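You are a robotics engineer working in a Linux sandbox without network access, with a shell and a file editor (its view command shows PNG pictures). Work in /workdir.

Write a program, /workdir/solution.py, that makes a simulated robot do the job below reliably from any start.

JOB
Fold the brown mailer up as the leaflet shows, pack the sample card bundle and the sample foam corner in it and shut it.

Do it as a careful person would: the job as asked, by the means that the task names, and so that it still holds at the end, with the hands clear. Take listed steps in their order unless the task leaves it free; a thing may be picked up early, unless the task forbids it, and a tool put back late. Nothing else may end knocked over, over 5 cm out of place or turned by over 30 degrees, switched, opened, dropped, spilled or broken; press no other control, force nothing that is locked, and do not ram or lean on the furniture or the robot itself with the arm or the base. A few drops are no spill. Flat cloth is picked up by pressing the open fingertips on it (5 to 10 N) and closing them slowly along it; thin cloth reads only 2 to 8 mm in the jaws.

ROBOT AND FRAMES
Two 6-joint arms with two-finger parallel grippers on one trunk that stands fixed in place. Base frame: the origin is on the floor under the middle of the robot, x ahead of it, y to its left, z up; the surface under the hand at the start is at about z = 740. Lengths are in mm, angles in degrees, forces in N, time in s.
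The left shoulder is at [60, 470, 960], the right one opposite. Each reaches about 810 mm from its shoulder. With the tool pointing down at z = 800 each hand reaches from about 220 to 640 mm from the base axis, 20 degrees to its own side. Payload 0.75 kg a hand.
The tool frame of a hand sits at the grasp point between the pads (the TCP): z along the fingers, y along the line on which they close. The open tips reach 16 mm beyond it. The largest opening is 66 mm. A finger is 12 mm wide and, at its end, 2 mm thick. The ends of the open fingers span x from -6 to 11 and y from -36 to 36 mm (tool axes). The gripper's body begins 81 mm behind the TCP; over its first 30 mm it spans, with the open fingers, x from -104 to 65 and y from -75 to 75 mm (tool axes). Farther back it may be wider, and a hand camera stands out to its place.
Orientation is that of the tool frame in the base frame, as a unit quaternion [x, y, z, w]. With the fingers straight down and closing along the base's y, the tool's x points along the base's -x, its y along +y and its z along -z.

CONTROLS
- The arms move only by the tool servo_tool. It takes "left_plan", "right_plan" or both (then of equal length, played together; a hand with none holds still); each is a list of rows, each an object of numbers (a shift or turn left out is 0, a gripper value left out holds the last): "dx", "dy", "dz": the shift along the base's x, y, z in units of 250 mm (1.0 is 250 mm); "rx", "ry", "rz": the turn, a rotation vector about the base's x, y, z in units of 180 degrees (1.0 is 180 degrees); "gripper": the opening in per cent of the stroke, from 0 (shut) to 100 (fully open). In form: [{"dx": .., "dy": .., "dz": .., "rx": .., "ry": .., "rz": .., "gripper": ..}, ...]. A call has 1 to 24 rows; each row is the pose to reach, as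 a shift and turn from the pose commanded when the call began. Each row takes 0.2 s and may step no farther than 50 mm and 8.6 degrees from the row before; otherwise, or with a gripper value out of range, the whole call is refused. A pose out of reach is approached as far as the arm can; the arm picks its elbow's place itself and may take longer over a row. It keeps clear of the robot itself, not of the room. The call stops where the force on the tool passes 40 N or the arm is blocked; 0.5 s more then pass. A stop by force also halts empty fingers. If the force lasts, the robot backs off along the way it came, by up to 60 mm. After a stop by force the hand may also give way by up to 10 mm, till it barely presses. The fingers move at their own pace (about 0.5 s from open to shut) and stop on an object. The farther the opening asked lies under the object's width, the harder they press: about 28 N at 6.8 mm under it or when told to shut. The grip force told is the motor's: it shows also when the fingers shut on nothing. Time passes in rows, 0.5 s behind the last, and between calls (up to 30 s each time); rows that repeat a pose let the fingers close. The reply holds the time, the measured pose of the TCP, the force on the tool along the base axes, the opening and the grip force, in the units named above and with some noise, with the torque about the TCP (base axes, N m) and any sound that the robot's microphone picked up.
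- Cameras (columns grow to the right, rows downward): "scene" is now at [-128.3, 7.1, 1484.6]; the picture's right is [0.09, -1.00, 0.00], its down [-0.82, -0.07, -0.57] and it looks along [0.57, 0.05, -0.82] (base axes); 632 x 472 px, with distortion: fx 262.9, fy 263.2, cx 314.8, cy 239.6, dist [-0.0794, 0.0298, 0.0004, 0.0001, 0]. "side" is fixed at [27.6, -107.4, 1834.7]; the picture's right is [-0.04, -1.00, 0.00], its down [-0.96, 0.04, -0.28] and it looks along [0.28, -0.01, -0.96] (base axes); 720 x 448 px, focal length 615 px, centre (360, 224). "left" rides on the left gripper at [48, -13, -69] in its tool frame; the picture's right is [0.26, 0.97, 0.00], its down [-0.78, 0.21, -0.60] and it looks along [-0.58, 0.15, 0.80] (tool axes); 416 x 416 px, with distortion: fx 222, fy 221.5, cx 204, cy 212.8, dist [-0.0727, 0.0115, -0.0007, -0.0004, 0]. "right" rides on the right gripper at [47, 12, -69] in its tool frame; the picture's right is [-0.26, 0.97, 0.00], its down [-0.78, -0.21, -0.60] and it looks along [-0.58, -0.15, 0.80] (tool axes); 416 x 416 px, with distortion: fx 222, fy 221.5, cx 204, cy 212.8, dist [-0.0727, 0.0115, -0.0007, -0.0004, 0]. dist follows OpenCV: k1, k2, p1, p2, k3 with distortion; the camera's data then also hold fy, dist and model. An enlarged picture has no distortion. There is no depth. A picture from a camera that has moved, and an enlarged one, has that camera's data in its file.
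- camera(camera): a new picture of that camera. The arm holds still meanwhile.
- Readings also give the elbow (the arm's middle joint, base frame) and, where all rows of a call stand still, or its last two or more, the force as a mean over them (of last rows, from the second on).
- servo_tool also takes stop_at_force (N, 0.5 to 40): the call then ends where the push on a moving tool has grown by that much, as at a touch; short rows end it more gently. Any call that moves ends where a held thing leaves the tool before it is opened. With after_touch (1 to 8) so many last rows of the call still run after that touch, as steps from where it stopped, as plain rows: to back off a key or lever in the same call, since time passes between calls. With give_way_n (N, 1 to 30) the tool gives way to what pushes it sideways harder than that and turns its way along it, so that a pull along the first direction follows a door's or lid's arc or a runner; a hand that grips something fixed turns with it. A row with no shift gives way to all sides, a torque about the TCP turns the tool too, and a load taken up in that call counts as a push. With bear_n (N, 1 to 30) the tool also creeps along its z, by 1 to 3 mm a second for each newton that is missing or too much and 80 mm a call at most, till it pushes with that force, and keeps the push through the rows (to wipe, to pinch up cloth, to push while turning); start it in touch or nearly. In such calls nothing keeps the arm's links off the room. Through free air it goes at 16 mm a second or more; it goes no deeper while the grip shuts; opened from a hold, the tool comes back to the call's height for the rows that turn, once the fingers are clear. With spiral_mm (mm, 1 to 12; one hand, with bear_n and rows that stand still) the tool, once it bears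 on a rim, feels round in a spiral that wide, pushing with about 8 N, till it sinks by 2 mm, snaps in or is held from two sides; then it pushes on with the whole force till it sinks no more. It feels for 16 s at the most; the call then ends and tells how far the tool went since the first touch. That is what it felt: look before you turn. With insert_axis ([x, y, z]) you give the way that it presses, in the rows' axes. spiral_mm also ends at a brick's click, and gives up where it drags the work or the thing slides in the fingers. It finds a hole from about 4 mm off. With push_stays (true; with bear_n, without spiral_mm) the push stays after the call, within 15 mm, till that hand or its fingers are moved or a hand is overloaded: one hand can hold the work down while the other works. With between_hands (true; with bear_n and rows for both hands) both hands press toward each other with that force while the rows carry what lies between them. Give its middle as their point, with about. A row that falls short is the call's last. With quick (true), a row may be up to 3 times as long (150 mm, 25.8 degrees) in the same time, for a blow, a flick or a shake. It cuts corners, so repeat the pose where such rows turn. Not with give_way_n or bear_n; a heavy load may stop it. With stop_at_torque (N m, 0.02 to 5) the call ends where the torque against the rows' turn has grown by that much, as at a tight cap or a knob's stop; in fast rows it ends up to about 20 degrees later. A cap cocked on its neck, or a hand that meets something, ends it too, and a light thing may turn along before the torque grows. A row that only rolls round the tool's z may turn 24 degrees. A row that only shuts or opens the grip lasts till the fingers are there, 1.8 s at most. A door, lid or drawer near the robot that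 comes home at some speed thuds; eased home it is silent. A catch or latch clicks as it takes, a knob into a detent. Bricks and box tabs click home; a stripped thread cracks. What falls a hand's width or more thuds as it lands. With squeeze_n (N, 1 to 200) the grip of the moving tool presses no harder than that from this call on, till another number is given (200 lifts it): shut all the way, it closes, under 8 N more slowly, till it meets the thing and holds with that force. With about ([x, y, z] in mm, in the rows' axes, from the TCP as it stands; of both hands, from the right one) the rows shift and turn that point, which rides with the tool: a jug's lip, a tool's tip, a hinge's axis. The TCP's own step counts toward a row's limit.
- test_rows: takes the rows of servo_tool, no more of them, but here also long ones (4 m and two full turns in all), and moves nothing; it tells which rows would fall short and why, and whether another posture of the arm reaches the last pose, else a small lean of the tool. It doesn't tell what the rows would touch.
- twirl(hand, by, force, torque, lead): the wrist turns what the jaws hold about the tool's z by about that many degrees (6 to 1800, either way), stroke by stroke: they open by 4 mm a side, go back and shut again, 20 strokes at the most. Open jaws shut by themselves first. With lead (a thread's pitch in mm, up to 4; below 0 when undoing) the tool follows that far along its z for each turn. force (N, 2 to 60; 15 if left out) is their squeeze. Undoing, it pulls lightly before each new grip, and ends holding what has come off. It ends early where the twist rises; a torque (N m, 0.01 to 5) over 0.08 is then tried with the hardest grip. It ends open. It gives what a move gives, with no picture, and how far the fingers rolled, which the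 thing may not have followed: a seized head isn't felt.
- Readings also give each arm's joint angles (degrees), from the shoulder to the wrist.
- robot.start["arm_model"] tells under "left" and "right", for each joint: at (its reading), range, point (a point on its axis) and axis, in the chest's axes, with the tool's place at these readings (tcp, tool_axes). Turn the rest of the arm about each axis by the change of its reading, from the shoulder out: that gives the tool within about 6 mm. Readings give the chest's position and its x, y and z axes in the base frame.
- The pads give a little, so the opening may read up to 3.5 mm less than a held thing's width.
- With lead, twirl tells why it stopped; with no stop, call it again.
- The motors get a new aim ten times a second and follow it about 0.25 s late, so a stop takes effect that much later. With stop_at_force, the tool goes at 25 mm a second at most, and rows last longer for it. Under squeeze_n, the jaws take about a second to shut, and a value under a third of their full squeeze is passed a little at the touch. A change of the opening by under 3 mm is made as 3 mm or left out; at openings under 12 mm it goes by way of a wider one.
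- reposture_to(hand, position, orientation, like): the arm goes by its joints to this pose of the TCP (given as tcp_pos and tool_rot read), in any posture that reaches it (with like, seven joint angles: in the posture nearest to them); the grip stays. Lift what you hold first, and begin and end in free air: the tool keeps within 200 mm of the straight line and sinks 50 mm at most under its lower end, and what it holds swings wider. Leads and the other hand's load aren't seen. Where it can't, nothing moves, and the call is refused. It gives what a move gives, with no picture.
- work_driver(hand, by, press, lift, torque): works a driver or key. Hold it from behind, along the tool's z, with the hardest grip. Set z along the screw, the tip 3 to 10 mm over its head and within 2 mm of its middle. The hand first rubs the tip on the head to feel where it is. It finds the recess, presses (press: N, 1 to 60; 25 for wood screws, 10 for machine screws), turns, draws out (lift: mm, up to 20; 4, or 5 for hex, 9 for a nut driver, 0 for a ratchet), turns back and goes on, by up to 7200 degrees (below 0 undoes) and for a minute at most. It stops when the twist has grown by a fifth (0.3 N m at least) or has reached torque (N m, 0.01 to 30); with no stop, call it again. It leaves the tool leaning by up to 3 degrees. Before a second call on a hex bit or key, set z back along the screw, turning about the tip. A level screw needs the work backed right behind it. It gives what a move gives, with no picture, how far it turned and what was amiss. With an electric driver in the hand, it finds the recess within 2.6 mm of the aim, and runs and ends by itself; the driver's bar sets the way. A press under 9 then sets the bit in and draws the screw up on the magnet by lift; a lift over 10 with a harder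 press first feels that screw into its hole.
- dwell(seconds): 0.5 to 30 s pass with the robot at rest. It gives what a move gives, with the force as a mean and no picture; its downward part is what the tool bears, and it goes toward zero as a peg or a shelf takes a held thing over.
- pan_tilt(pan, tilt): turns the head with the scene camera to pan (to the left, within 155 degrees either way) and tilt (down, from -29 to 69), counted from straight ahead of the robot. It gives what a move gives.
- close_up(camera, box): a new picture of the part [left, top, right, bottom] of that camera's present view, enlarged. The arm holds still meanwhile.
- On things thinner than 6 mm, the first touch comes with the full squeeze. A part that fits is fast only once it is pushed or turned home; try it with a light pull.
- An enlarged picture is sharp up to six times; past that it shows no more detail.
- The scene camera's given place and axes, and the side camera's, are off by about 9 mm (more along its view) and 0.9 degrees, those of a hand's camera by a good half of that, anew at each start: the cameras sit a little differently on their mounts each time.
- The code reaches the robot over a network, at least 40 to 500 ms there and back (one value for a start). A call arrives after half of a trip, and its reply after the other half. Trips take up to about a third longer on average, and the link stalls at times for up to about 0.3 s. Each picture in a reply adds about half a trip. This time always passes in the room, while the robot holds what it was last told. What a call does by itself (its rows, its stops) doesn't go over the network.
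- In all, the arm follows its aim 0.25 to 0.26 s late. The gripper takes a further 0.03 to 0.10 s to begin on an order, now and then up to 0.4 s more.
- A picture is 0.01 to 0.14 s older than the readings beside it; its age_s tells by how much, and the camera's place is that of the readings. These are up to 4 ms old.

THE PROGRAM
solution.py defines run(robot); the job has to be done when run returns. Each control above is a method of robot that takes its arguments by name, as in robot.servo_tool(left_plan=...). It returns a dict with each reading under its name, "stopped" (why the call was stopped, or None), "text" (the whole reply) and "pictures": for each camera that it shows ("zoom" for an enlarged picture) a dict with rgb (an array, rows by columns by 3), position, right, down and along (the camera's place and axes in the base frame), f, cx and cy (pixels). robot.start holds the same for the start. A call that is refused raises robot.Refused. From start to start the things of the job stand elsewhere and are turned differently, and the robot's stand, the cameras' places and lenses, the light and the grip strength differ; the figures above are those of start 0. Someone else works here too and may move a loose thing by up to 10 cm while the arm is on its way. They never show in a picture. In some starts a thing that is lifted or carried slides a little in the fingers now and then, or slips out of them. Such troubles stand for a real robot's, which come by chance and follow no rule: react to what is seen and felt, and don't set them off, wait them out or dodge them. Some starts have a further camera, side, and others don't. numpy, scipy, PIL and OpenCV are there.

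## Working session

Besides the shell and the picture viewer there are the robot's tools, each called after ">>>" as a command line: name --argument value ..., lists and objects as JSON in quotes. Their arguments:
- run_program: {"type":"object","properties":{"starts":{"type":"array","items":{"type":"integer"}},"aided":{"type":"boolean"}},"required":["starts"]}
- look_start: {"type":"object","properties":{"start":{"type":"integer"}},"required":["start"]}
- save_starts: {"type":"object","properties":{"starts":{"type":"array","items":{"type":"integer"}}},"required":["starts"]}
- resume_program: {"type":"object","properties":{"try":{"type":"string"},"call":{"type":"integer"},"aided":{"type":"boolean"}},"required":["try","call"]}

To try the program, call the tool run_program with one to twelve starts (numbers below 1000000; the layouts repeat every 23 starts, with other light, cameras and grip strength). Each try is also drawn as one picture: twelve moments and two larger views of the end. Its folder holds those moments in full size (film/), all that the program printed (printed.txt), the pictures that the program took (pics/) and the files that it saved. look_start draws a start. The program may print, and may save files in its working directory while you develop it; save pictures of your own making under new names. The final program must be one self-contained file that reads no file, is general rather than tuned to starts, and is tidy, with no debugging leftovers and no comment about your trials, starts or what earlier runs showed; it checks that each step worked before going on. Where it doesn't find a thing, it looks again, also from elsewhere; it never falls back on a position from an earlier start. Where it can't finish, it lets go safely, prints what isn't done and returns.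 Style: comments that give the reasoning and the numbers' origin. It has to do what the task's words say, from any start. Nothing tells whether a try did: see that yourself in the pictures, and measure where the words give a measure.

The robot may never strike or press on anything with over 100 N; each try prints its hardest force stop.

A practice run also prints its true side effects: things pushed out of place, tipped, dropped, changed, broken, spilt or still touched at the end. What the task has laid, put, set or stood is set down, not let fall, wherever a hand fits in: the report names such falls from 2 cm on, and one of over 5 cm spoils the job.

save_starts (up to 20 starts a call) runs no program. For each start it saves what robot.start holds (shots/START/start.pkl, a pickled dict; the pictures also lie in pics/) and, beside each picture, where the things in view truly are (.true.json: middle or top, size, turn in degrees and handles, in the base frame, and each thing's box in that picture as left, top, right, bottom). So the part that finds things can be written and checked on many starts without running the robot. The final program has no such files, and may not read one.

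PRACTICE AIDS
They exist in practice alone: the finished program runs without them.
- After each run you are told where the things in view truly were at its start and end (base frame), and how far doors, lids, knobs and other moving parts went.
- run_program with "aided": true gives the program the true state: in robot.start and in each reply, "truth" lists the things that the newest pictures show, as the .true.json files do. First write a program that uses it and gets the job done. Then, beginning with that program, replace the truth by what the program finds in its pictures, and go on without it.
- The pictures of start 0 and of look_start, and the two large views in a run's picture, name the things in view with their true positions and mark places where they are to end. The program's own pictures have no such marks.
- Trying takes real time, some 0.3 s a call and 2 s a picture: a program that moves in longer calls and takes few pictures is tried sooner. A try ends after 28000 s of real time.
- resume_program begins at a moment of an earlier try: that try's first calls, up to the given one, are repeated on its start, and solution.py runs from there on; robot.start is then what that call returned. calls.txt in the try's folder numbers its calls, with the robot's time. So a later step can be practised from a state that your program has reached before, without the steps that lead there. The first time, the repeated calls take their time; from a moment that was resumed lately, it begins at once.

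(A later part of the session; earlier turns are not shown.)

```bash
cd /workdir; cat src/a_geom.py src/b_model.py; ls dev | head -150; cat dev/mk.sh; cat solution.py
```

```text
import contextlib
import itertools
import re

import cv2
import numpy as np
from scipy.optimize import least_squares
from scipy.spatial.transform import Rotation

HANDS = ('left', 'right')
SIDE = {'left': -1, 'right': 1}      # sign of the mailer's X on that hand's side
OTHER = {'left': 'right', 'right': 'left'}
# All work is done in the base frame lowered onto the table top.
TABLE = np.array([0.0, 0.0, 740.0])


class Failed(Exception):
    """A step could not be done; the text says which."""


class Moved(Failed):
    """The mailer is not where the hands went for it."""


class Blocked(Failed):
    """A hand keeps running into something, or cannot reach its place."""


def unit(v):
    v = np.asarray(v, float)
    return v / np.linalg.norm(v)


def spin(vector):
    """Rotation matrix of a rotation vector in radians."""
    return cv2.Rodrigues(np.asarray(vector, float))[0]


def rot(axis, degrees):
    return spin(unit(axis) * np.radians(degrees))


def turn_between(R0, R1):
    return Rotation.from_matrix(R1 @ R0.T).as_rotvec()


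def yawed(degrees):
    return rot([0, 0, 1], degrees)


def aim(fingers, camera):
    """Tool orientation with the fingers along one direction and the camera side (+x) toward another."""
    z = unit(fingers)
    y = unit(np.cross(z, camera))
    return np.c_[np.cross(y, z), y, z]


def wrap(degrees, period=360):
    return (degrees + period / 2) % period - period / 2


# ---------------------------------------------------------------- the mailer
# Mailer frame: origin under the middle of the base, X along it to the right, Y toward the lid.
BOARD = 3.0
HALF_X, HALF_Y = 93.2, 56.6          # creases of the side walls and of the front and back wall


def make_panels():
    """The flat blank's panels: parent, crease and outline in mm; 'cut' lists the free edges."""
    panels = {}

    def add(name, parent, crease, outward, outline, cut):
        panels[name] = dict(parent=parent, crease=np.array([*crease, BOARD / 2]),
                            axis=np.cross([*outward, 0], [0, 0, 1.0]), outline=np.array(outline, float), cut=cut)

    def arc(x, y, r, first, last, n):
        return [(x + r * np.cos(a), y + r * np.sin(a)) for a in np.radians(np.linspace(first, last, n))]

    add('base', None, (0, 0), (1, 0), [(-93.2, -56.6), (93.2, -56.6), (93.2, 56.6), (-93.2, 56.6)], [])
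    add('front', 'base', (0, -56.6), (0, -1),
        [(-90, -56.6), (-90, -119)] + arc(0, -119, 11, 180, 0, 5) + [(90, -119), (90, -56.6)], range(1, 7))
    add('back', 'base', (0, 56.6), (0, 1), [(90, 56.6), (90, 119.5), (-90, 119.5), (-90, 56.6)], [])
    add('lid', 'back', (0, 119.5), (0, 1), [(82, 119.5), (82, 229), (-82, 229), (-82, 119.5)], [])
    add('flap', 'lid', (0, 229), (0, 1),
        [(78, 229)] + arc(58, 267, 20, 0, 90, 4) + arc(-58, 267, 20, 90, 180, 4) + [(-78, 229)], range(9))
    for hand, s in SIDE.items():
        def add_side(name, parent, x, outline, cut):
            add(f'{hand} {name}', parent, (s * x, 0), (s, 0), [(s * a, b) for a, b in outline], cut)

        add_side('outer', 'base', 93.2, [(93.2, -58), (156.3, -58), (156.3, 58), (93.2, 58)], [0, 2])
        add_side('top', f'{hand} outer', 156.3, [(156.3, -54), (163.1, -54), (163.1, 54), (156.3, 54)], [])
        add_side('inner', f'{hand} top', 163.1,
                 [(163.1, -54)] + [(225.4, y) for y in (-51, -42, -18, 18, 42, 51)] + [(163.1, 54)], [0, 1, 3, 5, 6])
        for t, wall in ((-1, 'front'), (1, 'back')):
            add_side(f'{wall} ear', wall, 90,
                     [(90, t * 59.5), (143, t * 59.5), (143, t * 101), (118, t * 115), (90, t * 117)], range(4))
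        add_side('wing', 'lid', 82,
                 [(82, 121.5), (100, 126), (116, 136), (129, 151), (137, 168), (137, 203), (82, 223)], range(6))
    return panels


PANELS = make_panels()


class Mailer:
    """Where the mailer lies and how far each crease is folded (degrees, inward)."""

    def __init__(self, x, y, yaw, folds=None):
        self.x, self.y, self.yaw = x, y, yaw
        self.folds = {name: 0.0 for name in PANELS if name != 'base'} | (folds or {})

    def but(self, folds=None):
        return Mailer(self.x, self.y, self.yaw, self.folds | (folds or {}))

    def toward(self, goal, part):
        return Mailer(self.x + part * (goal.x - self.x), self.y + part * (goal.y - self.y),
                      self.yaw + part * wrap(goal.yaw - self.yaw), self.folds)

    def off(self, other):
        """The larger of the shift and of what the turn makes at the side walls, in mm."""
        return max(np.hypot(other.x - self.x, other.y - self.y), 120 * np.radians(abs(wrap(other.yaw - self.yaw))))

    @property
    def axes(self):
        return yawed(self.yaw)

    def world(self, point):
        return np.asarray(point, float) @ self.axes.T + [self.x, self.y, 0]

    def local(self, point):
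        return (np.asarray(point, float) - [self.x, self.y, 0]) @ self.axes

    def placed(self):
        """For each panel the rotation and shift that carry it from the flat blank into the room."""
        out = {'base': (self.axes, np.array([self.x, self.y, 0.0]))}
        for name, fold in self.folds.items():
            panel = PANELS[name]
            R, t = out[panel['parent']]
            Q = spin(panel['axis'] * np.radians(fold))
            out[name] = (R @ Q, t + R @ (panel['crease'] - Q @ panel['crease']))
        return out

    def on(self, name, x, y):
        """Mailer-frame place of the point of a panel that lies at x, y in the flat blank."""
        R, t = self.placed()[name]
        return self.local(R @ [x, y, BOARD / 2] + t)


__pycache__
an1.py
base.py
build.py
coll.py
crop.py
ctl.py
devjob.py
dry.py
ds.py
ed.py
go.py
h1.py
h2.py
h3.py
h4.py
h5.py
h6.py
h7.py
hs.py
kin.py
lagchk.py
lay.py
lay2.py
lib.py
ls.py
mk.sh
mv.py
n.sh
old_h_fold_1.txt
ov.py
q.py
rect.py
s1.py
s2.py
s3.py
s4.py
s5.py
see.py
show.py
sim.py
t1.py
t10.py
t2.py
t20.py
t21.py
t22.py
t23.py
t24.py
t25.py
t26.py
t27.py
t3.py
t30.py
t31.py
t32.py
t33.py
t34.py
t35.py
t36.py
t4.py
t40.py
t41.py
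t42.py
t43.py
t44.py
t45.py
t46.py
t47.py
t48.py
t5.py
t50.py
t51.py
t52.py
t6.py
t60.py
t61.py
t62.py
t63.py
t7.py
t8.py
t9.py
tf.py
tops.py
vis.py
x1.py
#!/bin/bash
# mk.sh "args of go"
printf "import sys; sys.path.insert(0,'/workdir/dev')\nfrom go import *\ndef run(robot): go(robot,$1)\n" > /workdir/solution.py
import sys; sys.path.insert(0,'/workdir/dev')
from go import *
def run(robot): go(robot,cheat=False)
```

```bash
cd /workdir; cat dev/go.py dev/devjob.py dev/ed.py dev/n.sh dev/show.py dev/crop.py dev/ls.py dev/x1.py dev/tf.py
```

```text
from devjob import *
from coll import *
import traceback
def go(robot,ck=None,first=None,last=None,cheat=True,notes=True,setup=None):
    if ck: ck='/workdir/runs/%s/ck_%s.pkl'%tuple(ck.split(':'))
    j=begin(robot,Job,ck); D=getattr(j,'dry',0); j.cheat=cheat
    out=sys.stdout
    if not D: sys.stdout=open('notes.txt','w',buffering=1)
    if not notes: j.note=lambda t:0; j.foot=lambda h,t:0
    if D:
        st=int(os.environ.get('ST',12)); watch(j,os.environ.get('PAN','') or False)
        L=glob.glob('/workdir/runs/084_start%d/log.pkl'%st)
        if L: p=[p for k,p in pickle.load(open(L[0],'rb')) if p['tag']=='all'][0]; v=View(p).moved(p['scene_error'])
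        else: v=View(pickle.load(open('/workdir/shots/%d/start.pkl'%st,'rb'))['pictures']['scene'])
        v=View(v.data,white_balance(v)).at(v.position,v.axes); m0=search_mailer(v,Mailer(350,0,0),range(0,360,4),260)
        j.room=Room(v,m0); T={n:find_thing(v,n,np.array([450,0,0]),(230,540)) for n in PACKING}
        if not ck: j.mailer=m0
        j.confirm=lambda:0; j.look_among=lambda o,m:(j.look(o[0]),o[0])[1]; j.is_shut=lambda:True; j.find=lambda n:T[n]; j.hand_view=lambda h:0; j.holds=lambda n:True; j.say=lambda *a:(a[0] in('park','load')) and say(j,*a)
        import lib; lib.find_thing=lambda v,n,*a,**k:T[n]
        sd=j.set_down
        def set_down(t,*a): T[t.name]=t; return sd(t,*a)
        j.set_down=set_down
    if setup: setup(j)
    S=[(n,f) for n,_,f in j.steps()]; names=[n for n,_ in S]
    if ck and not first: first=names[names.index(ck.split('ck_')[1][:-4])+1]
    try:
        for n,f in S[names.index(first or 'cal'):names.index(last or 'shut')+1]:
            f(); check(j,n)
            if D: print('==',n)
            if n=='shut': print('DONE',file=out)
    except Failed as e: print('FAILED',e); print('FAILED',e,file=out); D or j.back_off()
    except Exception: traceback.print_exc(file=out)
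    finally: sys.stdout=out; end(j)
    return j
def guard(j):
    f=j.fold_front_ear
    def g(h):
        f(h); v=tf(j,'front',(0,-70,30),100); print('   front after ear',v,tf.__globals__['fs'](tfolds(j.robot.truth)))
        if v<74 or tfolds(j.robot.truth).get(h+' front ear',90)<60: raise Failed('front %.0f'%v)
    if not getattr(j,'dry',0): j.fold_front_ear=g
from lib import *
import os
SHORT={'front wall':'front','back wall':'back','lid':'lid','tuck flap':'flap'}
for _h in HANDS: SHORT.update({_h+' outer wall':_h+' outer',_h+' wall top':_h+' top',_h+' inner wall':_h+' inner',_h+' front ear':_h+' front ear',_h+' back ear':_h+' back ear',_h+' lid wing':_h+' wing'})
def tfolds(truth): return {SHORT[t['name'][13:]]:t['now'] for t in truth or [] if 'now' in t}
def tpose(truth):
    for t in truth or []:
        if t['name']=='brown mailer': return t['centre'][:2]+[t['yaw'],t['tilt']]
    return []
def ab(n): return ''.join(w[0] for w in n.split()) if ' ' in n else n
def fs(f,lim=1.5): return ' '.join('%s=%.0f'%(ab(k),v) for k,v in sorted(f.items()) if abs(v)>lim)
class Rec:
    def __init__(s,robot): s.robot=robot; s.start=robot.start; s.log=[]; s.n=0; s.truth=None; s.job=None; s.tag=''; s.Refused=robot.Refused
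    def __getattr__(s,name):
        f=getattr(s.robot,name)
        def call(**kw):
            r=f(**kw); s.n+=1
            if r.get('stopped'): print('STOP',s.n,r['stopped'])
            if 'sound' in r.get('text','').lower() or 'click' in r.get('text','').lower(): print('HEARD',s.n,r.get('heard','?'+r['text'][-80:]))
            for c,p in (r.get('pictures') or {}).items():
                if name not in('camera','close_up'): continue
                s.truth=r.get('truth'); p=dict(p); p['truth']=s.truth; p['tag']=s.tag; p['n']=s.n; p['state']={k:v for k,v in s.job.reply.items() if k not in('pictures','text','truth','arm_model')}
                j=s.job; p['scene_error']=j.scene_error; p['gains']=j.gains; p['mailer']=j.mailer and (j.mailer.x,j.mailer.y,j.mailer.yaw,dict(j.mailer.folds)); p['errors']={h:j.arm[h].errors for h in HANDS}; p['guess']=s.__dict__.get('guess'); p['mounts']={h:(j.arm[h].mount.position,j.arm[h].mount.axes,j.arm[h].pose()) for h in HANDS if hasattr(j.arm[h],'mount')}
                s.log.append((kw.get('camera')+('_zoom' if c=='zoom' else ''),p))
            return r
        return call
def begin(robot,cls,ck=None):
    rec=Rec(robot)
    if ck:
        d=pickle.load(open(ck,'rb')); j=object.__new__(cls); j.gains=(1,1,1); j.clicks=0; j.stopped=''; j.patience=np.inf; j.order=list(HANDS); j.__dict__.update(d['job']); j.robot=rec; rec.n=d['n']; j.reply=d['reply']; [(a.__dict__.setdefault('synced',True),a.__dict__.setdefault('trail',[])) for a in j.arm.values()]
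    else: j=cls(rec)
    rec.job=j; return j
def check(j,name):
    if getattr(j,'dry',0): return
    d={k:v for k,v in j.__dict__.items() if k not in('robot','reply') and not callable(v)}
    o=d['overview'].at(d['overview'].position,d['overview'].axes); d['overview']=o
    for v in [o]+[a.mount for a in j.arm.values() if hasattr(a,'mount')]:
        for k in ('rgb','bright','brown','robot'): v.__dict__.pop(k,None)
        v.data={k:x for k,x in v.data.items() if k!='rgb'}
    pickle.dump(dict(job=d,n=j.robot.n,reply={k:v for k,v in j.reply.items() if k!='pictures'}),open('ck_%s.pkl'%name,'wb')); isinstance(name,str) and print('CK',name,j.robot.n)
def end(j): pickle.dump(j.robot.log,open('log.pkl','wb'))
def peek(j,tag,P=None,rad=150):
    j.robot.tag=tag
    if P is None: v=j.mailer_view(j.mailer)
    else: v=j.close_up(j.mailer.world(np.array(P)+rad*np.array([[1,0,0],[-1,0,0],[0,1,0],[0,-1,0]])))
    j.robot.tag=''; f=tfolds(j.robot.truth); print(tag,'|',fs(f),tpose(j.robot.truth)); return v,f
def tip(j,h,t=TIP): p,R=j.arm[h].pose(); return j.mailer.local(p+R@t)
def rep(j,h,tag='',t=TIP):
    a=j.arm[h]; p,R=a.pose(a.wanted); print(tag,h[0],'want',j.mailer.local(p+R@t),'at',tip(j,h,t),'F',a.force@j.mailer.axes)
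def at(j,P,R,g=None,t=TIP,F=(0,0,0)):
    R=j.mailer.axes@R; return Way(j.mailer.world(P)-R@t,R,g,j.mailer.axes@F)
class Dry:
    start=None; Refused=Exception
    def dwell(s,**k): return s.job.reply
def dry(j):
    def play(commands,**o):
        for h,p in commands.items():
            a=j.arm[h]; a.command=p[-1][0]; a.q=a.command+a.lag(a.command,0)
            for q,g in p:
                if g is not None: a.opening=a.width=g
            P,R=a.pose(); z=min((P+R@(TIP+[0,s*a.opening/2,0]))[2] for s in(-1,1)); a.force=np.array([0,0,3*max(0,2-z)])
        return True
    for a in j.arm.values(): a.lag_terms=a.lag_terms*0; a.learn=lambda k:0; a.lead=lambda q,p:0*q
    def reposture(h,p,R,bend=1):
        a=j.arm[h]; q=a.posture(p,R,bend)
        if q is None: raise Failed('reposture %s'%p)
        j.play({h:[(x,None) for x in np.linspace(a.q,q,20)]}); a.wanted=q; a.push=np.zeros(3); a.trim=np.zeros(3); a.synced=True
    j.reposture=reposture
    j.play=play; j.close_up=lambda *a,**k:None; j.picture=lambda *a,**k:None; j.mailer_view=lambda *a,**k:None
    j.fit_mailer=lambda v,g,*a,**k:(g,300,1.0); j.robot.robot.job=j; j.dry=True
_begin=begin
def begin(robot,cls,ck=None):
    if isinstance(robot,Dry) and not ck:
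        robot.start=pickle.load(open('/workdir/shots/12/start.pkl','rb')); j=_begin(robot,cls); j.mailer=Mailer(*eval(os.environ.get('M','387,130,-88')))
        for h,a in j.arm.items(): a.q=a.wanted=a.command=a.solve(REST[h],DOWN,a.q); a.synced=True
        j.prepare=lambda:None
    else: j=_begin(robot,cls,ck)
    if isinstance(robot,Dry): dry(j)
    return j

def trace(j):
    move=j.move; j.robot.moves=[]
    def wrapped(ways,**o):
        q0={h:j.arm[h].q for h in ways}; ok=move(ways,**o)
        for h in ways:
            a=j.arm[h]; p,R,pts,ax=a.chain(a.q)
            j.robot.moves.append(dict(h=h,q=a.q,q0=q0[h],qc=a.command,want=a.wanted,s=a.heading,g=a.load(a.q),F=a.force,T=np.array(j.reply.get(h+'_wrist_torque',[0,0,0])),free=o.get('free',True),J=np.r_[np.cross(ax,p-pts).T,ax.T],R=R,tag=j.robot.tag,n=j.robot.n))
        return ok
    j.move=wrapped
def end(j):
    pickle.dump(j.robot.log,open('log.pkl','wb')); pickle.dump(j.robot.__dict__.get('moves',[]),open('moves.pkl','wb'))
def tf(j,n=None,P=(0,-60,30),r=110):
    j.close_up(j.mailer.world(np.array(P)+r*np.array([[1,0,0],[-1,0,0],[0,1,0],[0,-1,0]]))); f=tfolds(j.robot.truth)
    return f.get(n,np.nan) if n else fs(f)
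def hover(j,h,w,tol=0.8):
    a=j.arm[h]; off=np.zeros(3)
    for k in range(4):
        j.move({h:[Way(w.p+off,w.R,w.opening)]},free=k==0); e=w.p-a.pose()[0]
        if np.abs(e[:2]).max()<tol: break
        off=off+e*[1,1,0]
    return j.mailer.axes.T@off
def relook(j,tag='look'):
    v,f=peek(j,tag); j.mailer=j.fit_mailer(v,j.mailer.but(f))[0]
def wait(j,s): j.take(j.robot.dwell(seconds=s))
def note(j,tag):
    j.robot.tag=tag; j.close_up(j.mailer.world(np.array([[230,0,0],[-230,0,0],[0,200,100],[0,-120,0]]))); j.robot.tag=''
    if getattr(j,'dry',0): return
    s=' '.join('%s%s w%.0f F%s'%(h[0],np.round(j.where(h)).astype(int).tolist(),j.arm[h].width,np.round(j.arm[h].force@j.mailer.axes).astype(int).tolist()) for h in HANDS if j.where(h)[2]<170).replace(', ',',')
    f=tfolds(j.robot.truth); f={k:v for k,v in f.items() if abs(v-j.mailer.folds[k])>4}
    print(' ',tag,s,'|',fs(f,-1),str(tpose(j.robot.truth)).replace('.0','').replace(' ',''),things(j) if tag in('over','pushed') else '')
Hands.note=note
def relook(j,tag='look',dryf=None):
    if getattr(j,'dry',0): j.mailer=j.mailer.but(dryf); return
    j.robot.tag=tag; v=j.mailer_view(j.mailer); j.robot.tag=''; f=tfolds(j.robot.truth); m,c,s=j.fit_mailer(v,j.mailer.but(f),slack=14); j.mailer=m
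    print(tag,'|',fs(f),tpose(j.robot.truth),'fit %.0f %.0f %.1f n%d %.2f'%(m.x,m.y,m.yaw,c,s))
def fold(j,**f):
    j.mailer=j.mailer.but({k.replace('_',' '):v for k,v in f.items()})

def need(j,name,lo,hi=999):
    if getattr(j,'dry',0): return
    v=tfolds(j.robot.truth).get(name)
    if v is not None and not lo<=v<=hi: raise Failed('%s=%.0f'%(name,v))

def resync(j):
    if getattr(j,'dry',0):
        for a in j.arm.values(): a.synced=True
        return
    L=pickle.load(open('/workdir/runs/051_start12/ck_ri.pkl','rb'))['job']['arm']
    for h in HANDS: j.arm[h].lag_terms=L[h].lag_terms; j.arm[h].lag_doubt=L[h].lag_doubt; j.reposture(h,REST[h],DOWN)
def foot(j,h,tag):
    j.robot.tag=tag; j.close_up(j.mailer.world(np.array([[150,0,0],[-150,0,0],[0,100,100],[0,-80,0]]))); j.robot.tag=''
    if getattr(j,'dry',0): return
    f=tfolds(j.robot.truth); o,t,i=[f.get(h+' '+n,np.nan) for n in('outer','top','inner')]; a=np.radians(np.cumsum([o,t,i])); L=np.array([63.1,6.8,65.3])
    s=' '.join('%s%s w%.1f F%s'%(k[0],np.round(j.where(k)).astype(int).tolist(),j.arm[k].width,np.round(j.arm[k].force@j.mailer.axes).astype(int).tolist()) for k in HANDS).replace(', ',',')
    print(' ',tag,s,'g%.0f'%j.reply[h+'_grip_force'],'| %.1f %.1f %.1f foot u%.1f z%.1f'%(o,t,i,93.2+L@np.cos(a),1.5+L@np.sin(a)),'b%.0f f%.0f'%(f.get('back',np.nan),f.get('front',np.nan)),str(tpose(j.robot.truth)).replace('.0','').replace(' ',''))
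Hands.foot=foot

def say(j,*a): print('   ',*[np.round(x,2) if isinstance(x,(float,np.floating)) else x for x in a])
Arms.say=say
def things(j):
    out=''
    for t in j.robot.truth or []:
        if t['name'].startswith('sample'): out+=' %s%s yaw%.0f t%.0f'%(t['name'][7],np.round(j.mailer.local(np.array(t['centre'])-TABLE)).astype(int).tolist(),wrap(t['yaw']-j.mailer.yaw),t.get('tilt',0))
    return out
_look=Cell.look
def devlook(j,expected=None,measure=()):
    if getattr(j,'dry',0): j.mailer=j.mailer.but(expected); return
    j.robot.tag='look:'+','.join(measure); g=j.mailer.but(expected); j.robot.guess=(g.x,g.y,g.yaw,dict(g.folds)); v=_look(j,expected,measure); j.robot.tag=''
    f=tfolds(j.robot.truth); m=j.mailer; tp=tpose(j.robot.truth)
    s=' '.join('%s=%.0f/%.0f'%(ab(k),m.folds[k],f.get(k,np.nan)) for k in measure)
    bad=' '.join('%s=%.0f/%.0f'%(ab(k),m.folds[k],f[k]) for k in f if k not in measure and abs(f[k]-m.folds[k])>9)
    print('#%d look %.0f %.0f %.0f'%(j.robot.n,m.x,m.y,m.yaw),'(%+.0f %+.0f %+.0f t%.0f)'%(m.x-tp[0],m.y-tp[1],wrap(m.yaw-tp[2]),tp[3]) if tp else '',s,bad and '~ '+bad)
    if getattr(j,'cheat',0): j.mailer=m.but({k:f[k] for k in measure if k in f})
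    check(j,j.robot.n)
    return v
Cell.look=devlook
def sub(p,old,new):
    p='/workdir/'+p; s=open(p).read(); assert s.count(old)==1,(p,old,s.count(old)); open(p,'w').write(s.replace(old,new))
def span(p,a,b,new):
    p='/workdir/'+p; s=open(p).read(); i=s.index(a); k=s.index(b,i) if b else len(s); open(p,'w').write(s[:i]+new+s[k:])
A,B,C,D,E,F,G,H,I,J=['src/'+n+'.py' for n in 'a_geom b_model c_vision d_arm e_find f_cell g_hands h_fold i_pack j_job'.split()]
#!/bin/bash
# notes of the last run, or of run $1 (e.g. 109_start3); $2 = width
d=$(ls -d /workdir/runs/${1:-}* | tail -1); [ -d /workdir/runs/$1 -a -n "$1" ] && d=/workdir/runs/$1
sed 's/ (the readings are from after the stop)//; s/; the commanded pose is now the measured one//' $d/notes.txt | cut -c1-${2:-175}
import sys,glob,pickle,numpy as np,cv2
sys.path.insert(0,'/workdir')
from mont import *
def last(): return sorted(glob.glob('/workdir/runs/*'),key=lambda p:int(p.split('/')[-1].split('_')[0]))[-1]
def rundir(a):
    if a=='-': return last()
    n,_,s=str(a).partition(':'); return sorted(glob.glob('/workdir/runs/%03d_start%s'%(int(n),s or '*')))[0]
if __name__=='__main__':
    d=rundir(sys.argv[1]); L=pickle.load(open(d+'/log.pkl','rb'))
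    cols=int(sys.argv[2]); sc=float(sys.argv[3]); idx=eval(sys.argv[4]) if len(sys.argv)>4 else range(len(L))
    idx=[i for i in idx if i<len(L)]
    ims=[cv2.resize(L[i][1]['rgb'],None,fx=sc,fy=sc,interpolation=cv2.INTER_AREA) for i in idx]
    mont(ims,cols,'/workdir/v/a.png',[f"{i} {L[i][1].get('tag','')}" for i in idx]); print(d,len(L))
import sys,pickle,numpy as np,cv2
sys.path.insert(0,'/workdir/dev'); sys.path.insert(0,'/workdir')
from lib import *
from mont import *
from show import rundir
# crop.py run cols "[i,..]" X,Y,Z half_mm
d=rundir(sys.argv[1]); L=pickle.load(open(d+'/log.pkl','rb')); cols=int(sys.argv[2]); idx=[i for i in eval(sys.argv[3]) if -len(L)<=i<len(L)]; P=np.array(eval(sys.argv[4]),float); half=float(sys.argv[5]); S=int(sys.argv[6]) if len(sys.argv)>6 else 360
ims=[]
for i in idx:
    p=L[i][1]; v=View(p).moved(p['scene_error']) if L[i][0].startswith('scene') else View(p); M=Mailer(*p['mailer']); c=v.project(M.world(P)); k=p['f']/np.linalg.norm(v.position-M.world(P))*half
    A=np.array([[S/2/k,0,S/2-c[0]*S/2/k],[0,S/2/k,S/2-c[1]*S/2/k]]); ims.append(cv2.warpAffine(p['rgb'],A,(S,S),flags=cv2.INTER_CUBIC))
mont(ims,cols,'/workdir/v/a.png',[f"{i} {L[i][1].get('tag','')}" for i in idx]); print(len(L))
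import sys; sys.path.insert(0,'/workdir/dev')
from show import *
L=pickle.load(open(rundir(sys.argv[1])+'/log.pkl','rb')); a,b=int(sys.argv[2]),int(sys.argv[3])
print(*['%d:%s@%d'%(i,p['tag'] or k,p['n']) for i,(k,p) in enumerate(L) if a<=p['n']<=b],sep=' | ')
from go import *
def n2(j,tag,h='right'):
    s=SIDE[h]; j.robot.tag=tag; j.close_up(j.mailer.world(np.array([[s*170,0,0],[s*10,0,0],[s*90,70,70],[s*90,-90,0]]))); j.robot.tag=''
    if getattr(j,'dry',0): return
    t=' '.join('%s%s w%.0f F%s'%(k[0],np.round(j.where(k)).astype(int).tolist(),j.arm[k].width,np.round(j.arm[k].force@j.mailer.axes).astype(int).tolist()) for k in HANDS if j.where(k)[2]<170).replace(', ',',')
    f={ab(k):v for k,v in tfolds(j.robot.truth).items()}; c=h[0]
    print(' ',tag,t,'|',' '.join('%s=%.0f'%(k,f[k]) for k in ('front','back',c+'fe',c+'be',c+'o',c+'t',c+'i') if k in f),str(tpose(j.robot.truth)).replace('.0','').replace(' ',''))
def exp(j):
    j.clamp_ear('left')
    R = aim([-0.2, 0.3, -1], [0, -1, 0])
    j.swing(right=j.way([55, -90, 120], R, 0))
    j.go('right', j.way([55, -88, 48], R)); n2(j,'before')
    j.touch('right', j.way([55, -60, 48], R, push=(0, 3, 0))); n2(j,'nudged')
    j.touch('right', j.way([55, -88, 48], R)); n2(j,'after')
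    j.go('right', j.way([70, -90, 130], R))
    hand='right'; s=1
    def at(u, z, lean, opening, force=0):
        R = aim([-s * np.tan(np.radians(lean)), 0.22, -1], [0, 1, 0])
        return j.way([s * u, 10, z], R, opening, finger(R, [-s, 0, 0], opening), -force * UP)
    j.swing(**{hand: at(200, 170, 1, OPEN)})
    j.go(hand, at(200,76,1,OPEN))
    for p in ((160,85,3,66),(107,92,7,66),(90,88,15,66),(74,81,24,56),(63,74,26,44),(60,62,15,40),(61,51,8,37),(66,46,5,32)):
        j.touch(hand,at(*p),step=5,turn=3); n2(j,str(p[0]))
    j.touch(hand, at(74, 45, 2, 24), at(80, 46, 0, 17), at(86, 47, 0, 6, 2),*[at(89, 47, 0, 0, 5)] * 3, step=5, turn=3); n2(j,'89')
    if j.arm[hand].width<17: j.seat_side(hand)
def run_exp(robot,ck):
    def setup(j): j.steps=lambda:[('x','',lambda:exp(j))]
    go(robot,ck,'x','x',False,True,setup)
import sys,pickle,numpy as np
sys.path.insert(0,'/workdir/dev'); sys.path.insert(0,'/workdir')
from devjob import *
from show import rundir
# tf.py run first_call last_call "names"
d=rundir(sys.argv[1]); L=pickle.load(open(d+'/log.pkl','rb')); a,b=int(sys.argv[2]),int(sys.argv[3]); names=sys.argv[4].split() if len(sys.argv)>4 else None
for i,(c,p) in enumerate(L):
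    if a<=p['n']<=b and p.get('truth'):
        f={ab(k):v for k,v in tfolds(p['truth']).items()}
        print(i,p['n'],p['tag'][:14].ljust(14),' '.join('%s=%.0f'%(k,f[k]) for k in (names or sorted(f)) if k in f))
```

```bash
cd /workdir; cat dev/dry.py dev/build.py; ls runs | tail -20; nproc; free -g
```

```text
import sys,os,runpy; sys.path.insert(0,'/workdir/dev')
import devjob
os.makedirs('/tmp/dry',exist_ok=True); os.chdir('/tmp/dry')
runpy.run_path('/workdir/solution.py')['run'](devjob.Dry())
"""Concatenates src/*.py into one file without the dev-only calls."""
import glob,re,sys
s='\n'.join(open(f).read().strip('\n')+'\n\n' for f in sorted(glob.glob('/workdir/src/*.py')))
s=''.join(l for l in s.splitlines(True) if not re.match(r'\s*self\.(note|foot|say)\(',l))
s=re.sub(r"\('(cal|space|back|front|ears|right|left|packed|wings|shut)', ('[a-z ]{10,}', )",r"(\2",s)
s=s.replace("(_, _, step)","(_, step)").replace("for _, title, _ in","for title, _ in")
s=re.sub(r'\n{4,}','\n\n\n',s).rstrip('\n')+'\n'
assert not re.search(r'self\.(note|foot|say)\(',s)
open(sys.argv[1] if len(sys.argv)>1 else '/workdir/solution.py','w').write(s); compile(s,'s','exec'); print(s.count('\n'),'lines')
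106_start5
107_start5
108_start17
108_start3
109_start17
109_start3
109_start4
109_start9
110_start0
110_start1
110_start10
110_start11
110_start13
110_start17
110_start3
110_start4
110_start6
110_start7
110_start8
110_start9
2
               total        used        free      shared  buff/cache   available
Mem:               3           0           2           0           1           3
Swap:              0           0           0
```

```bash
cd /workdir; for s in 17 4 11; do echo "=== $s"; dev/n.sh 110_start$s 200 | awk '/CK ears/{f=1} /CK packed/{f=0} f' | grep -v "^    load\|pick\|gripped [0-9]" | head -75; done
```

```text
=== 17
CK ears 371
    drag (-125, -15, 5) (125, -15, 5)
#381 look 390 10 -91 (+5 -0 +0 t0)  
  under l[-10,3,5] w0 F[4,4,26] r[159,2,17] w40 F[1,-2,1] | front=81 ri=30 [385,10,-91,0] 
  raised l[-10,2,5] w0 F[4,3,27] r[135,5,42] w47 F[3,1,-2] | front=81 ro=28 [385,10,-91,0] 
  raised l[-11,2,4] w0 F[3,4,26] r[112,4,55] w60 F[2,-1,-2] | front=81 ro=43 [385,10,-91,0] 
  raised l[-11,2,5] w0 F[4,3,26] r[86,4,74] w66 F[1,0,-3] | front=81 ro=75 [385,10,-91,0] 
#403 look 387 13 -91 (+4 +1 +0 t0) ro=35/36 
#404 look 387 13 -91 (+4 +1 +0 t0) back=50/nan 
  gripped l[-91,47,37] w2 F[1,0,4] | front=81 lbe=90 [383,13,-91,0] 
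  clamped l[-92,21,18] w2 F[-2,-3,29] | back=92 front=81 lbe=89 lw=12 lid=-13 [381,13,-89,0] 
  roll 60 l[-92,21,18] w2 F[-2,-1,27] r[82,15,60] w44 F[4,-2,5] | back=92 lbe=89 lw=15 rbe=90 ri=95 ro=90 rt=16 rw=-4 [381,13,-90,0] 
  roll 89 l[-92,21,18] w2 F[0,-1,26] r[88,14,48] w13 F[-3,4,9] | back=92 lbe=89 lw=14 rbe=91 rfe=90 ri=128 ro=90 rt=35 rw=-4 [380,13,-90,0] 
STOP 420 stopped in row 2 (left hand): the force on the tool passed its limit at 40 N
  over l[96,-35,82] w0 F[-2,0,1] r[90,13,47] w8 F[-2,2,11] | back=91 front=82 rbe=90 ri=121 ro=90 rt=59 rw=-4 [382,14,-91,1]  c[-423, -24, 8] yaw-117 t0 f[375, -15, 8] yaw-59 t0
  eased l[97,-34,75] w0.0 F[-1,-1,32] r[91,13,45] w8.6 F[-1,3,10] g11 | 90.1 67.9 112.0 foot u86.8 z1.8 b82 f82 [381,13,-91,0]
  pressed 29 l[96,-35,73] w0.0 F[-1,-1,34] r[91,12,45] w8.6 F[-2,3,10] g11 | 90.1 72.3 107.8 foot u86.8 z1.4 b82 f82 [381,13,-91,0]
  pressed 32 l[97,-35,73] w0.0 F[0,1,36] r[91,13,44] w9.1 F[-4,4,9] g10 | 90.0 80.3 100.0 foot u86.8 z0.4 b83 f83 [381,13,-91,0]
STOP 434 stopped in row 1 (left hand): the force on the tool passed its limit at 40 N
  eased 5 l[96,-35,72] w0.0 F[0,-1,1] r[91,11,42] w9.5 F[-4,5,10] g7 | 89.6 83.2 97.1 foot u86.8 z0.2 b87 f88 [381,13,-92,0]
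  eased 3 l[97,-35,72] w0.0 F[0,0,1] r[94,7,36] w9.6 F[-3,3,5] g4 | 89.6 83.1 97.3 foot u86.9 z0.2 b87 f88 [381,11,-92,0]
  opened l[97,-35,73] w0.0 F[1,-1,1] r[89,11,47] w19.4 F[0,-1,-2] g0 | 89.6 81.9 97.4 foot u85.7 z0.3 b87 f88 [381,11,-93,0]
#450 look 386 11 -92 (+5 -1 +1 t0) rw=-2/-4 
#451 look 382 13 -94 (+1 +1 -1 t0) rw=88/-4 ~ rt=0/82 ro=35/90 ri=24/97
#454 look 385 12 -93 (+4 -0 +0 t0) rw=26/-4 ~ rt=39/82 ro=50/90 ri=71/97
#455 look 385 11 -93 (+4 -1 +0 t0) rw=19/-4 ~ rt=2/82 ro=50/90 ri=64/97
    misfits 1.69 124.82 58.37 52.73
#463 look 385 9 -92 (+5 -1 -0 t0)  
CK right 463
  under l[-162,4,18] w40 F[-1,-1,1] r[45,3,6] w0 F[-3,1,31] | li=31 ri=86 [380,10,-92,0] 
  raised l[-136,4,41] w47 F[-3,0,-2] r[45,3,6] w0 F[-1,0,32] | lo=25 ri=86 [380,10,-92,0] 
  raised l[-114,3,56] w60 F[-2,-1,-2] r[45,3,6] w0 F[-1,1,31] | lo=40 ri=86 [380,10,-92,0] 
  raised l[-90,3,72] w66 F[-4,-1,-2] r[45,3,6] w0 F[0,1,32] | li=9 lo=68 lt=-6 lw=17 ri=86 [380,10,-92,0] 
  roll 60 l[-83,13,55] w44 F[-3,-2,2] r[46,3,5] w0 F[-1,0,31] | lbe=88 li=109 lo=80 lt=10 lw=76 ri=86 [380,10,-92,0] 
  roll 89 l[-87,13,46] w14 F[3,6,3] r[45,3,6] w0 F[-1,0,32] | lbe=90 li=134 lo=90 lt=28 lw=80 ri=86 [380,10,-92,0] 
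  over l[-92,10,43] w8 F[1,2,7] r[-97,-38,82] w0 F[2,-1,1] | flap=0 lbe=90 li=121 lo=90 lt=58 lw=80 ri=86 [377,10,-92,0]  c[-426, -31, 8] yaw-116 t0 f[371, -3, 8] yaw-58 t0
HEARD 500 click, click
  eased l[-92,10,41] w9.0 F[1,3,6] r[-96,-36,72] w0.0 F[-2,2,31] g9 | 90.4 79.8 100.5 foot u86.9 z0.5 b87 f89 [378,11,-92,0]
  opened l[-89,10,47] w20.0 F[0,0,-2] r[-96,-36,73] w0.0 F[-2,1,32] g0 | 90.4 81.0 99.3 foot u86.8 z0.3 b88 f89 [378,11,-92,0]
#511 look 384 7 -92 (+5 -1 -0 t0) lw=76/76 ~ lt=90/81
#512 look 384 7 -92 (+5 -1 +0 t0) lw=76/76 ~ lt=0/81 lo=0/90 li=22/98
#513 look 384 7 -92 (+5 -1 +0 t0) lw=76/76 ~ lt=39/81 lo=50/90 li=71/98
#514 look 384 7 -92 (+5 -1 +0 t0) lw=76/76 ~ lt=2/81 lo=50/90 li=64/98
    misfits 2.44 108.31 45.03 42.67
#522 look 384 9 -93 (+5 -0 -0 t0)  
CK left 522
    drag (-75, -24, 65) (75, -24, 65)
#532 look 342 9 -90 (+4 -0 -0 t0)  
#533 look 343 9 -90 (+5 -0 -0 t0)  
#542 look 343 9 -90 (+5 -0 -0 t0)  
#554 look 343 9 -90 (+5 -0 -0 t0)  
  over l[-25,1,80] w49 F[-3,0,-1] | li=86 ri=86 [338,9,-90,0]  c[-24, -3, 84] yaw179 t0 f[370, 26, 8] yaw-60 t0
    down 49.3 [-28.2   2.5   7.6]
    inspected [-27.    1.8   0. ] 178.86 0.85
  pushed l[-11,0,12] w0 F[2,1,0] | li=86 ri=86 [339,9,-90,0]  c[-41, 0, 11] yaw177 t0 f[370, 26, 8] yaw-60 t0
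#572 look 344 9 -90 (+5 -0 -0 t0)  
#583 look 344 9 -90 (+5 -0 -0 t0)  
  over r[17,0,80] w16 F[3,-1,0] | li=86 ri=86 [339,9,-90,0]  c[-41, -1, 11] yaw177 t0 f[39, -14, 86] yaw-1 t0
    down 16.0 [18.1  0.9  5.6]
    inspected [38.1 -9.7  0. ] -0.5 0.78
#596 look 345 13 -91 (+5 -0 -1 t0)  
=== 4
CK ears 372
    drag (-125, -15, 5) (125, 35, 5)
#382 look 391 7 -89 (+3 +0 -0 t0)  
  under l[-11,0,4] w0 F[4,4,26] r[159,2,17] w40 F[1,-1,1] | front=81 lfe=89 ri=29 [387,7,-89,0] 
  raised l[-11,0,4] w0 F[2,3,26] r[133,5,42] w47 F[3,0,-2] | front=81 lfe=89 ro=28 [387,7,-89,0] 
  raised l[-11,0,4] w0 F[3,2,26] r[114,4,55] w61 F[2,0,-1] | front=81 lfe=89 ro=42 [387,7,-89,0] 
  raised l[-10,-1,4] w0 F[3,3,26] r[88,4,73] w66 F[2,1,-3] | front=81 lfe=89 ro=73 [387,7,-89,0] 
#405 look 389 10 -89 (+4 +1 -0 t0) ro=34/33 
#406 look 388 10 -89 (+3 +1 -0 t0) back=46/nan 
  gripped l[-89,48,38] w2 F[1,-1,4] | flap=0 front=81 lbe=90 lfe=89 [387,8,-89,0] 
  clamped l[-91,19,18] w2 F[-1,-3,25] | back=92 flap=0 front=81 lbe=89 lfe=89 lw=12 lid=-12 rbe=88 [384,9,-87,0] 
  roll 60 l[-91,19,18] w2 F[-1,-2,27] r[82,14,59] w44 F[3,-3,6] | back=92 lbe=89 lfe=89 lw=13 rbe=89 ri=98 ro=85 rt=11 [384,9,-87,0] 
  roll 89 l[-91,19,18] w2 F[0,-1,24] r[88,14,49] w14 F[-3,3,8] | back=92 lbe=89 lfe=89 lw=13 rbe=91 rfe=90 ri=130 ro=90 rt=30 [384,9,-88,0] 
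  over l[97,-36,84] w0 F[-3,0,1] r[91,13,46] w8 F[-2,2,9] | back=91 flap=0 front=82 lfe=89 rbe=90 ri=121 ro=90 rt=58 [384,8,-89,0]  c[-429, 65, 8] yaw59 t0 f[329, -65, 8] yaw-61 t0
  eased l[97,-36,73] w0.0 F[-1,-1,32] r[92,12,44] w8.8 F[-3,4,7] g10 | 90.2 69.5 110.5 foot u86.8 z1.7 b82 f82 [385,8,-89,0]
  pressed 29 l[96,-35,73] w0.0 F[1,-1,35] r[92,12,44] w8.8 F[-2,4,6] g10 | 90.3 72.4 107.7 foot u86.8 z1.3 b82 f82 [385,8,-89,0]
  pressed 32 l[97,-37,73] w0.0 F[0,-1,37] r[92,12,43] w8.8 F[-3,4,6] g11 | 90.3 77.1 103.2 foot u86.9 z0.8 b83 f83 [385,8,-89,0]
HEARD 435 click, click
  eased 5 l[97,-36,72] w0.0 F[2,-2,39] r[92,13,43] w9.2 F[-3,5,9] g8 | 90.3 81.3 99.1 foot u86.9 z0.3 b83 f83 [385,8,-89,0]
STOP 437 stopped in row 2 (left hand): the force on the tool passed its limit at 42 N
  opened l[96,-35,72] w0.0 F[-1,0,40] r[97,7,34] w20.1 F[1,-1,0] g0 | 90.3 82.5 96.9 foot u85.8 z0.2 b87 f88 [386,8,-90,0]
#448 look 390 9 -90 (+4 +1 +0 t0) rw=-0/-2 
#451 look 384 10 -92 (-2 +2 -2 t0) rw=92/-2 ~ rt=0/82 ro=34/90 ri=22/97
#454 look 371 45 -99 (-15 +37 -9 t0) rw=84/-2 ~ rt=39/82 ro=50/90 ri=71/97
#457 look 390 9 -90 (+4 +1 +0 t0) rw=90/-2 ~ rt=2/82 ro=50/90 ri=64/97
    misfits 0.29 148.83 127.3 60.71
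#465 look 389 6 -90 (+4 +1 +0 t0)  
CK right 465
  under l[-159,2,19] w40 F[-1,-1,1] r[48,3,5] w0 F[-2,0,30] | lfe=89 li=31 ri=86 [385,5,-90,0] 
  raised l[-134,5,42] w47 F[-3,0,-2] r[48,3,5] w0 F[-2,-1,32] | lfe=89 lo=26 ri=86 [385,5,-90,0] 
  raised l[-114,3,56] w61 F[-2,0,-3] r[48,3,5] w0 F[-1,0,31] | lfe=89 lo=41 ri=86 [385,4,-90,0] 
  raised l[-91,4,72] w66 F[-3,0,-4] r[48,3,4] w0 F[0,-1,32] | lbe=87 lfe=89 li=11 lo=67 lt=-4 ri=86 [385,4,-90,0] 
  roll 60 l[-83,11,56] w44 F[-3,-3,2] r[49,3,4] w0 F[-1,1,30] | lbe=88 lfe=89 li=108 lo=79 lt=10 lw=107 ri=86 [385,4,-90,0] 
  roll 89 l[-87,12,47] w13 F[4,4,6] r[49,3,4] w0 F[-1,0,30] | lbe=90 li=135 lo=90 lt=26 lw=80 ri=86 [385,4,-90,0] 
  over l[-91,9,44] w8 F[1,0,7] r[-94,-40,81] w0 F[2,-1,1] | lbe=90 lfe=90 li=121 lo=90 lt=58 lw=80 ri=86 [383,5,-90,1]  c[-434, 60, 8] yaw60 t0 f[325, -63, 8] yaw-60 t0
HEARD 503 click, click
  eased l[-91,8,41] w8.8 F[3,3,5] r[-94,-38,72] w0.0 F[-4,2,31] g10 | 90.4 80.3 100.0 foot u86.8 z0.4 b87 f88 [384,5,-89,0]
  opened l[-88,9,48] w20.1 F[0,1,-1] r[-94,-38,72] w0.0 F[-2,0,32] g0 | 90.4 81.5 98.9 foot u86.9 z0.3 b88 f89 [384,5,-89,0]
#514 look 389 3 -89 (+4 +1 +0 t0) lw=75/74 ~ lt=90/80
#515 look 389 2 -88 (+4 +0 +1 t0) lw=74/74 ~ lt=0/80 lo=0/90 li=21/99
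#516 look 389 2 -88 (+4 +0 +1 t0) lw=74/74 ~ lt=39/80 lo=50/90 li=71/99
#517 look 389 2 -89 (+4 +0 +0 t0) lw=74/74 ~ lt=2/80 lo=50/90 li=64/99
    misfits 0.0 97.36 38.14 36.75
#525 look 389 4 -90 (+4 +0 +0 t0)  
CK left 525
    drag (-75, -24, 65) (75, -24, 65)
#535 look 342 10 -90 (+4 +1 +0 t0)  
#536 look 342 10 -90 (+4 +1 +0 t0)  
#548 look 342 10 -90 (+4 +1 +0 t0)  
  over l[-27,-1,80] w49 F[-2,-1,-1] | li=85 lt=95 ri=86 [338,9,-90,0]  c[-25, 0, 85] yaw1 t0 f[330, -16, 8] yaw-60 t0
    down 49.3 [-26.1  -0.4   6.4]
    inspected [-25.    2.1   0. ] 1.77 0.87
  pushed l[-11,3,15] w0 F[3,1,0] | li=86 ri=86 [339,11,-90,0]  c[-39, 1, 11] yaw-0 t0 f[330, -16, 8] yaw-60 t0
#566 look 343 12 -90 (+4 +1 +0 t0)  
#577 look 343 12 -90 (+4 +1 +0 t0)  
  over r[19,0,82] w16 F[3,-1,0] | li=86 ri=86 [339,11,-90,0]  c[-39, 0, 11] yaw-1 t0 f[40, -15, 87] yaw-1 t0
    down 15.6 [18.   0.2  5.5]
    inspected [ 36.  -13.1   0. ] 0.33 0.73
#590 look 344 18 -90 (+4 +1 +0 t0)  
=== 11
CK ears 373
    drag (-125, -15, 5) (125, -15, 5)
#383 look 389 11 -91 (+2 -2 -0 t0)  
  under l[-12,2,4] w0 F[4,3,27] r[159,2,19] w40 F[2,-2,1] | ri=30 [387,13,-91,0] 
  raised l[-13,1,4] w0 F[3,3,28] r[137,5,39] w47 F[3,0,-2] | ri=25 ro=22 [387,13,-91,0] 
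  raised l[-12,1,4] w0 F[2,3,28] r[114,5,54] w60 F[2,0,-1] | ri=24 ro=39 [387,13,-91,0] 
  raised l[-12,1,4] w0 F[3,3,28] r[88,4,73] w66 F[2,0,-3] | ri=24 ro=70 [387,13,-91,0] 
#405 look 387 13 -91 (+1 -2 -0 t0) ro=32/31 
#406 look 387 13 -91 (+1 -2 -0 t0) back=48/nan 
  gripped l[-89,47,40] w2 F[0,0,5] | flap=0 lbe=90 lw=21 [386,15,-91,0] 
  clamped l[-90,19,19] w2 F[-2,-4,31] | back=92 flap=0 lbe=89 lid=-11 rbe=88 [385,14,-90,0] 
  roll 60 l[-91,19,19] w2 F[-1,-2,29] r[83,13,58] w44 F[5,-2,5] | back=92 lbe=89 rbe=89 ri=104 ro=79 rt=11 [385,14,-90,0] 
  roll 89 l[-90,20,20] w2 F[-1,-2,28] r[79,14,56] w35 F[-6,4,11] | back=92 lbe=89 rbe=89 ri=126 ro=87 rt=-6 [385,14,-90,0] 
  over l[94,-35,80] w0 F[-2,-1,1] r[88,12,51] w8 F[-1,1,12] | back=80 flap=0 rbe=90 ri=123 ro=90 rt=54 [385,15,-90,0]  c[-390, -29, 8] yaw61 t0 f[372, -15, 8] yaw-59 t0
  eased l[95,-36,73] w0.0 F[5,2,27] r[89,12,49] w8.5 F[-1,3,12] g11 | 90.4 64.8 115.0 foot u86.8 z2.2 b82 f84 [385,15,-90,0]
  pressed 29 l[94,-36,73] w0.0 F[4,1,30] r[89,12,48] w8.9 F[-1,2,12] g11 | 90.4 67.5 112.4 foot u86.8 z1.9 b82 f84 [385,15,-90,0]
STOP 439 stopped in row 1 (left hand): the force on the tool passed its limit at 40 N
  eased 5 l[96,-39,74] w0.0 F[0,0,0] r[92,9,38] w9.2 F[-3,3,7] g5 | 89.9 69.8 110.3 foot u86.9 z1.7 b82 f84 [386,13,-92,0]
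  eased 3 l[96,-39,74] w0.0 F[1,0,0] r[91,8,38] w9.2 F[-3,3,6] g5 | 89.9 69.8 110.3 foot u86.9 z1.7 b82 f84 [386,12,-92,0]
  opened l[97,-39,74] w0.0 F[1,1,0] r[87,10,47] w20.4 F[1,-1,-1] g1 | 89.7 59.1 95.1 foot u59.0 z9.5 b81 f84 [387,12,-92,0]
#457 look 395 11 -88 (+9 -1 +3 t0) rw=-1/nan ~ rt=90/37 ri=90/72 ro=90/52 rbe=90/79
#458 look 388 11 -91 (+2 -1 -0 t0) rw=15/nan ~ rt=0/37 ri=20/72 ro=32/52
#459 look 388 11 -91 (+2 -1 -0 t0) rw=15/nan 
#460 look 388 11 -91 (+2 -1 -0 t0) rw=15/nan ~ rt=2/37
    misfits 56.66 64.64 0.0 2.88
#461 look 388 11 -91 (+2 -1 -0 t0) ro=51/52 back=54/nan 
  gripped l[-91,41,39] w2 F[0,0,4] | flap=0 lbe=90 [388,14,-91,0] 
  clamped l[-91,20,20] w2 F[-1,-3,30] | back=92 flap=0 lbe=89 lid=-10 rbe=88 [388,14,-90,0] 
    TROUBLE the right arm does not reach [ 389. -150.  904.]
#477 look 416 9 -83 (+13 -2 +6 t0) rw=11/nan ~ rt=90/37 ri=90/72 ro=90/49 rbe=90/79
#480 look 405 8 -88 (+2 -3 +1 t0) rw=-3/nan 
#483 look 404 8 -88 (+1 -3 +1 t0) rw=-3/nan 
#486 look 404 10 -88 (+1 -1 +1 t0) rw=18/nan ~ rt=2/37
    misfits 66.17 0.0 0.0 2.86
#487 look 404 9 -88 (+1 -2 +1 t0) ro=48/49 back=56/nan 
  gripped l[-90,41,37] w2 F[0,1,3] | flap=0 lbe=90 [403,12,-88,0] 
  clamped l[-91,20,18] w2 F[0,-2,26] | back=92 flap=0 lbe=89 lid=-11 rbe=88 [403,11,-87,0] 
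    TROUBLE the right arm does not reach [ 414. -151.  904.]
#500 look 424 8 -84 (+5 -2 +2 t0) rw=-5/nan ~ rt=90/37 ri=90/72 ro=90/48 rbe=90/79
#503 look 421 8 -85 (+2 -2 +1 t0) rw=-3/nan 
#506 look 421 6 -85 (+2 -4 +1 t0) rw=26/nan 
#509 look 420 9 -86 (+1 -1 +0 t0) rw=22/nan ~ rt=2/37
    misfits 42.33 0.0 0.0 2.7
#510 look 421 8 -86 (+2 -2 +0 t0) ro=47/48 back=56/nan 
FAILED the right wall is not locked
```

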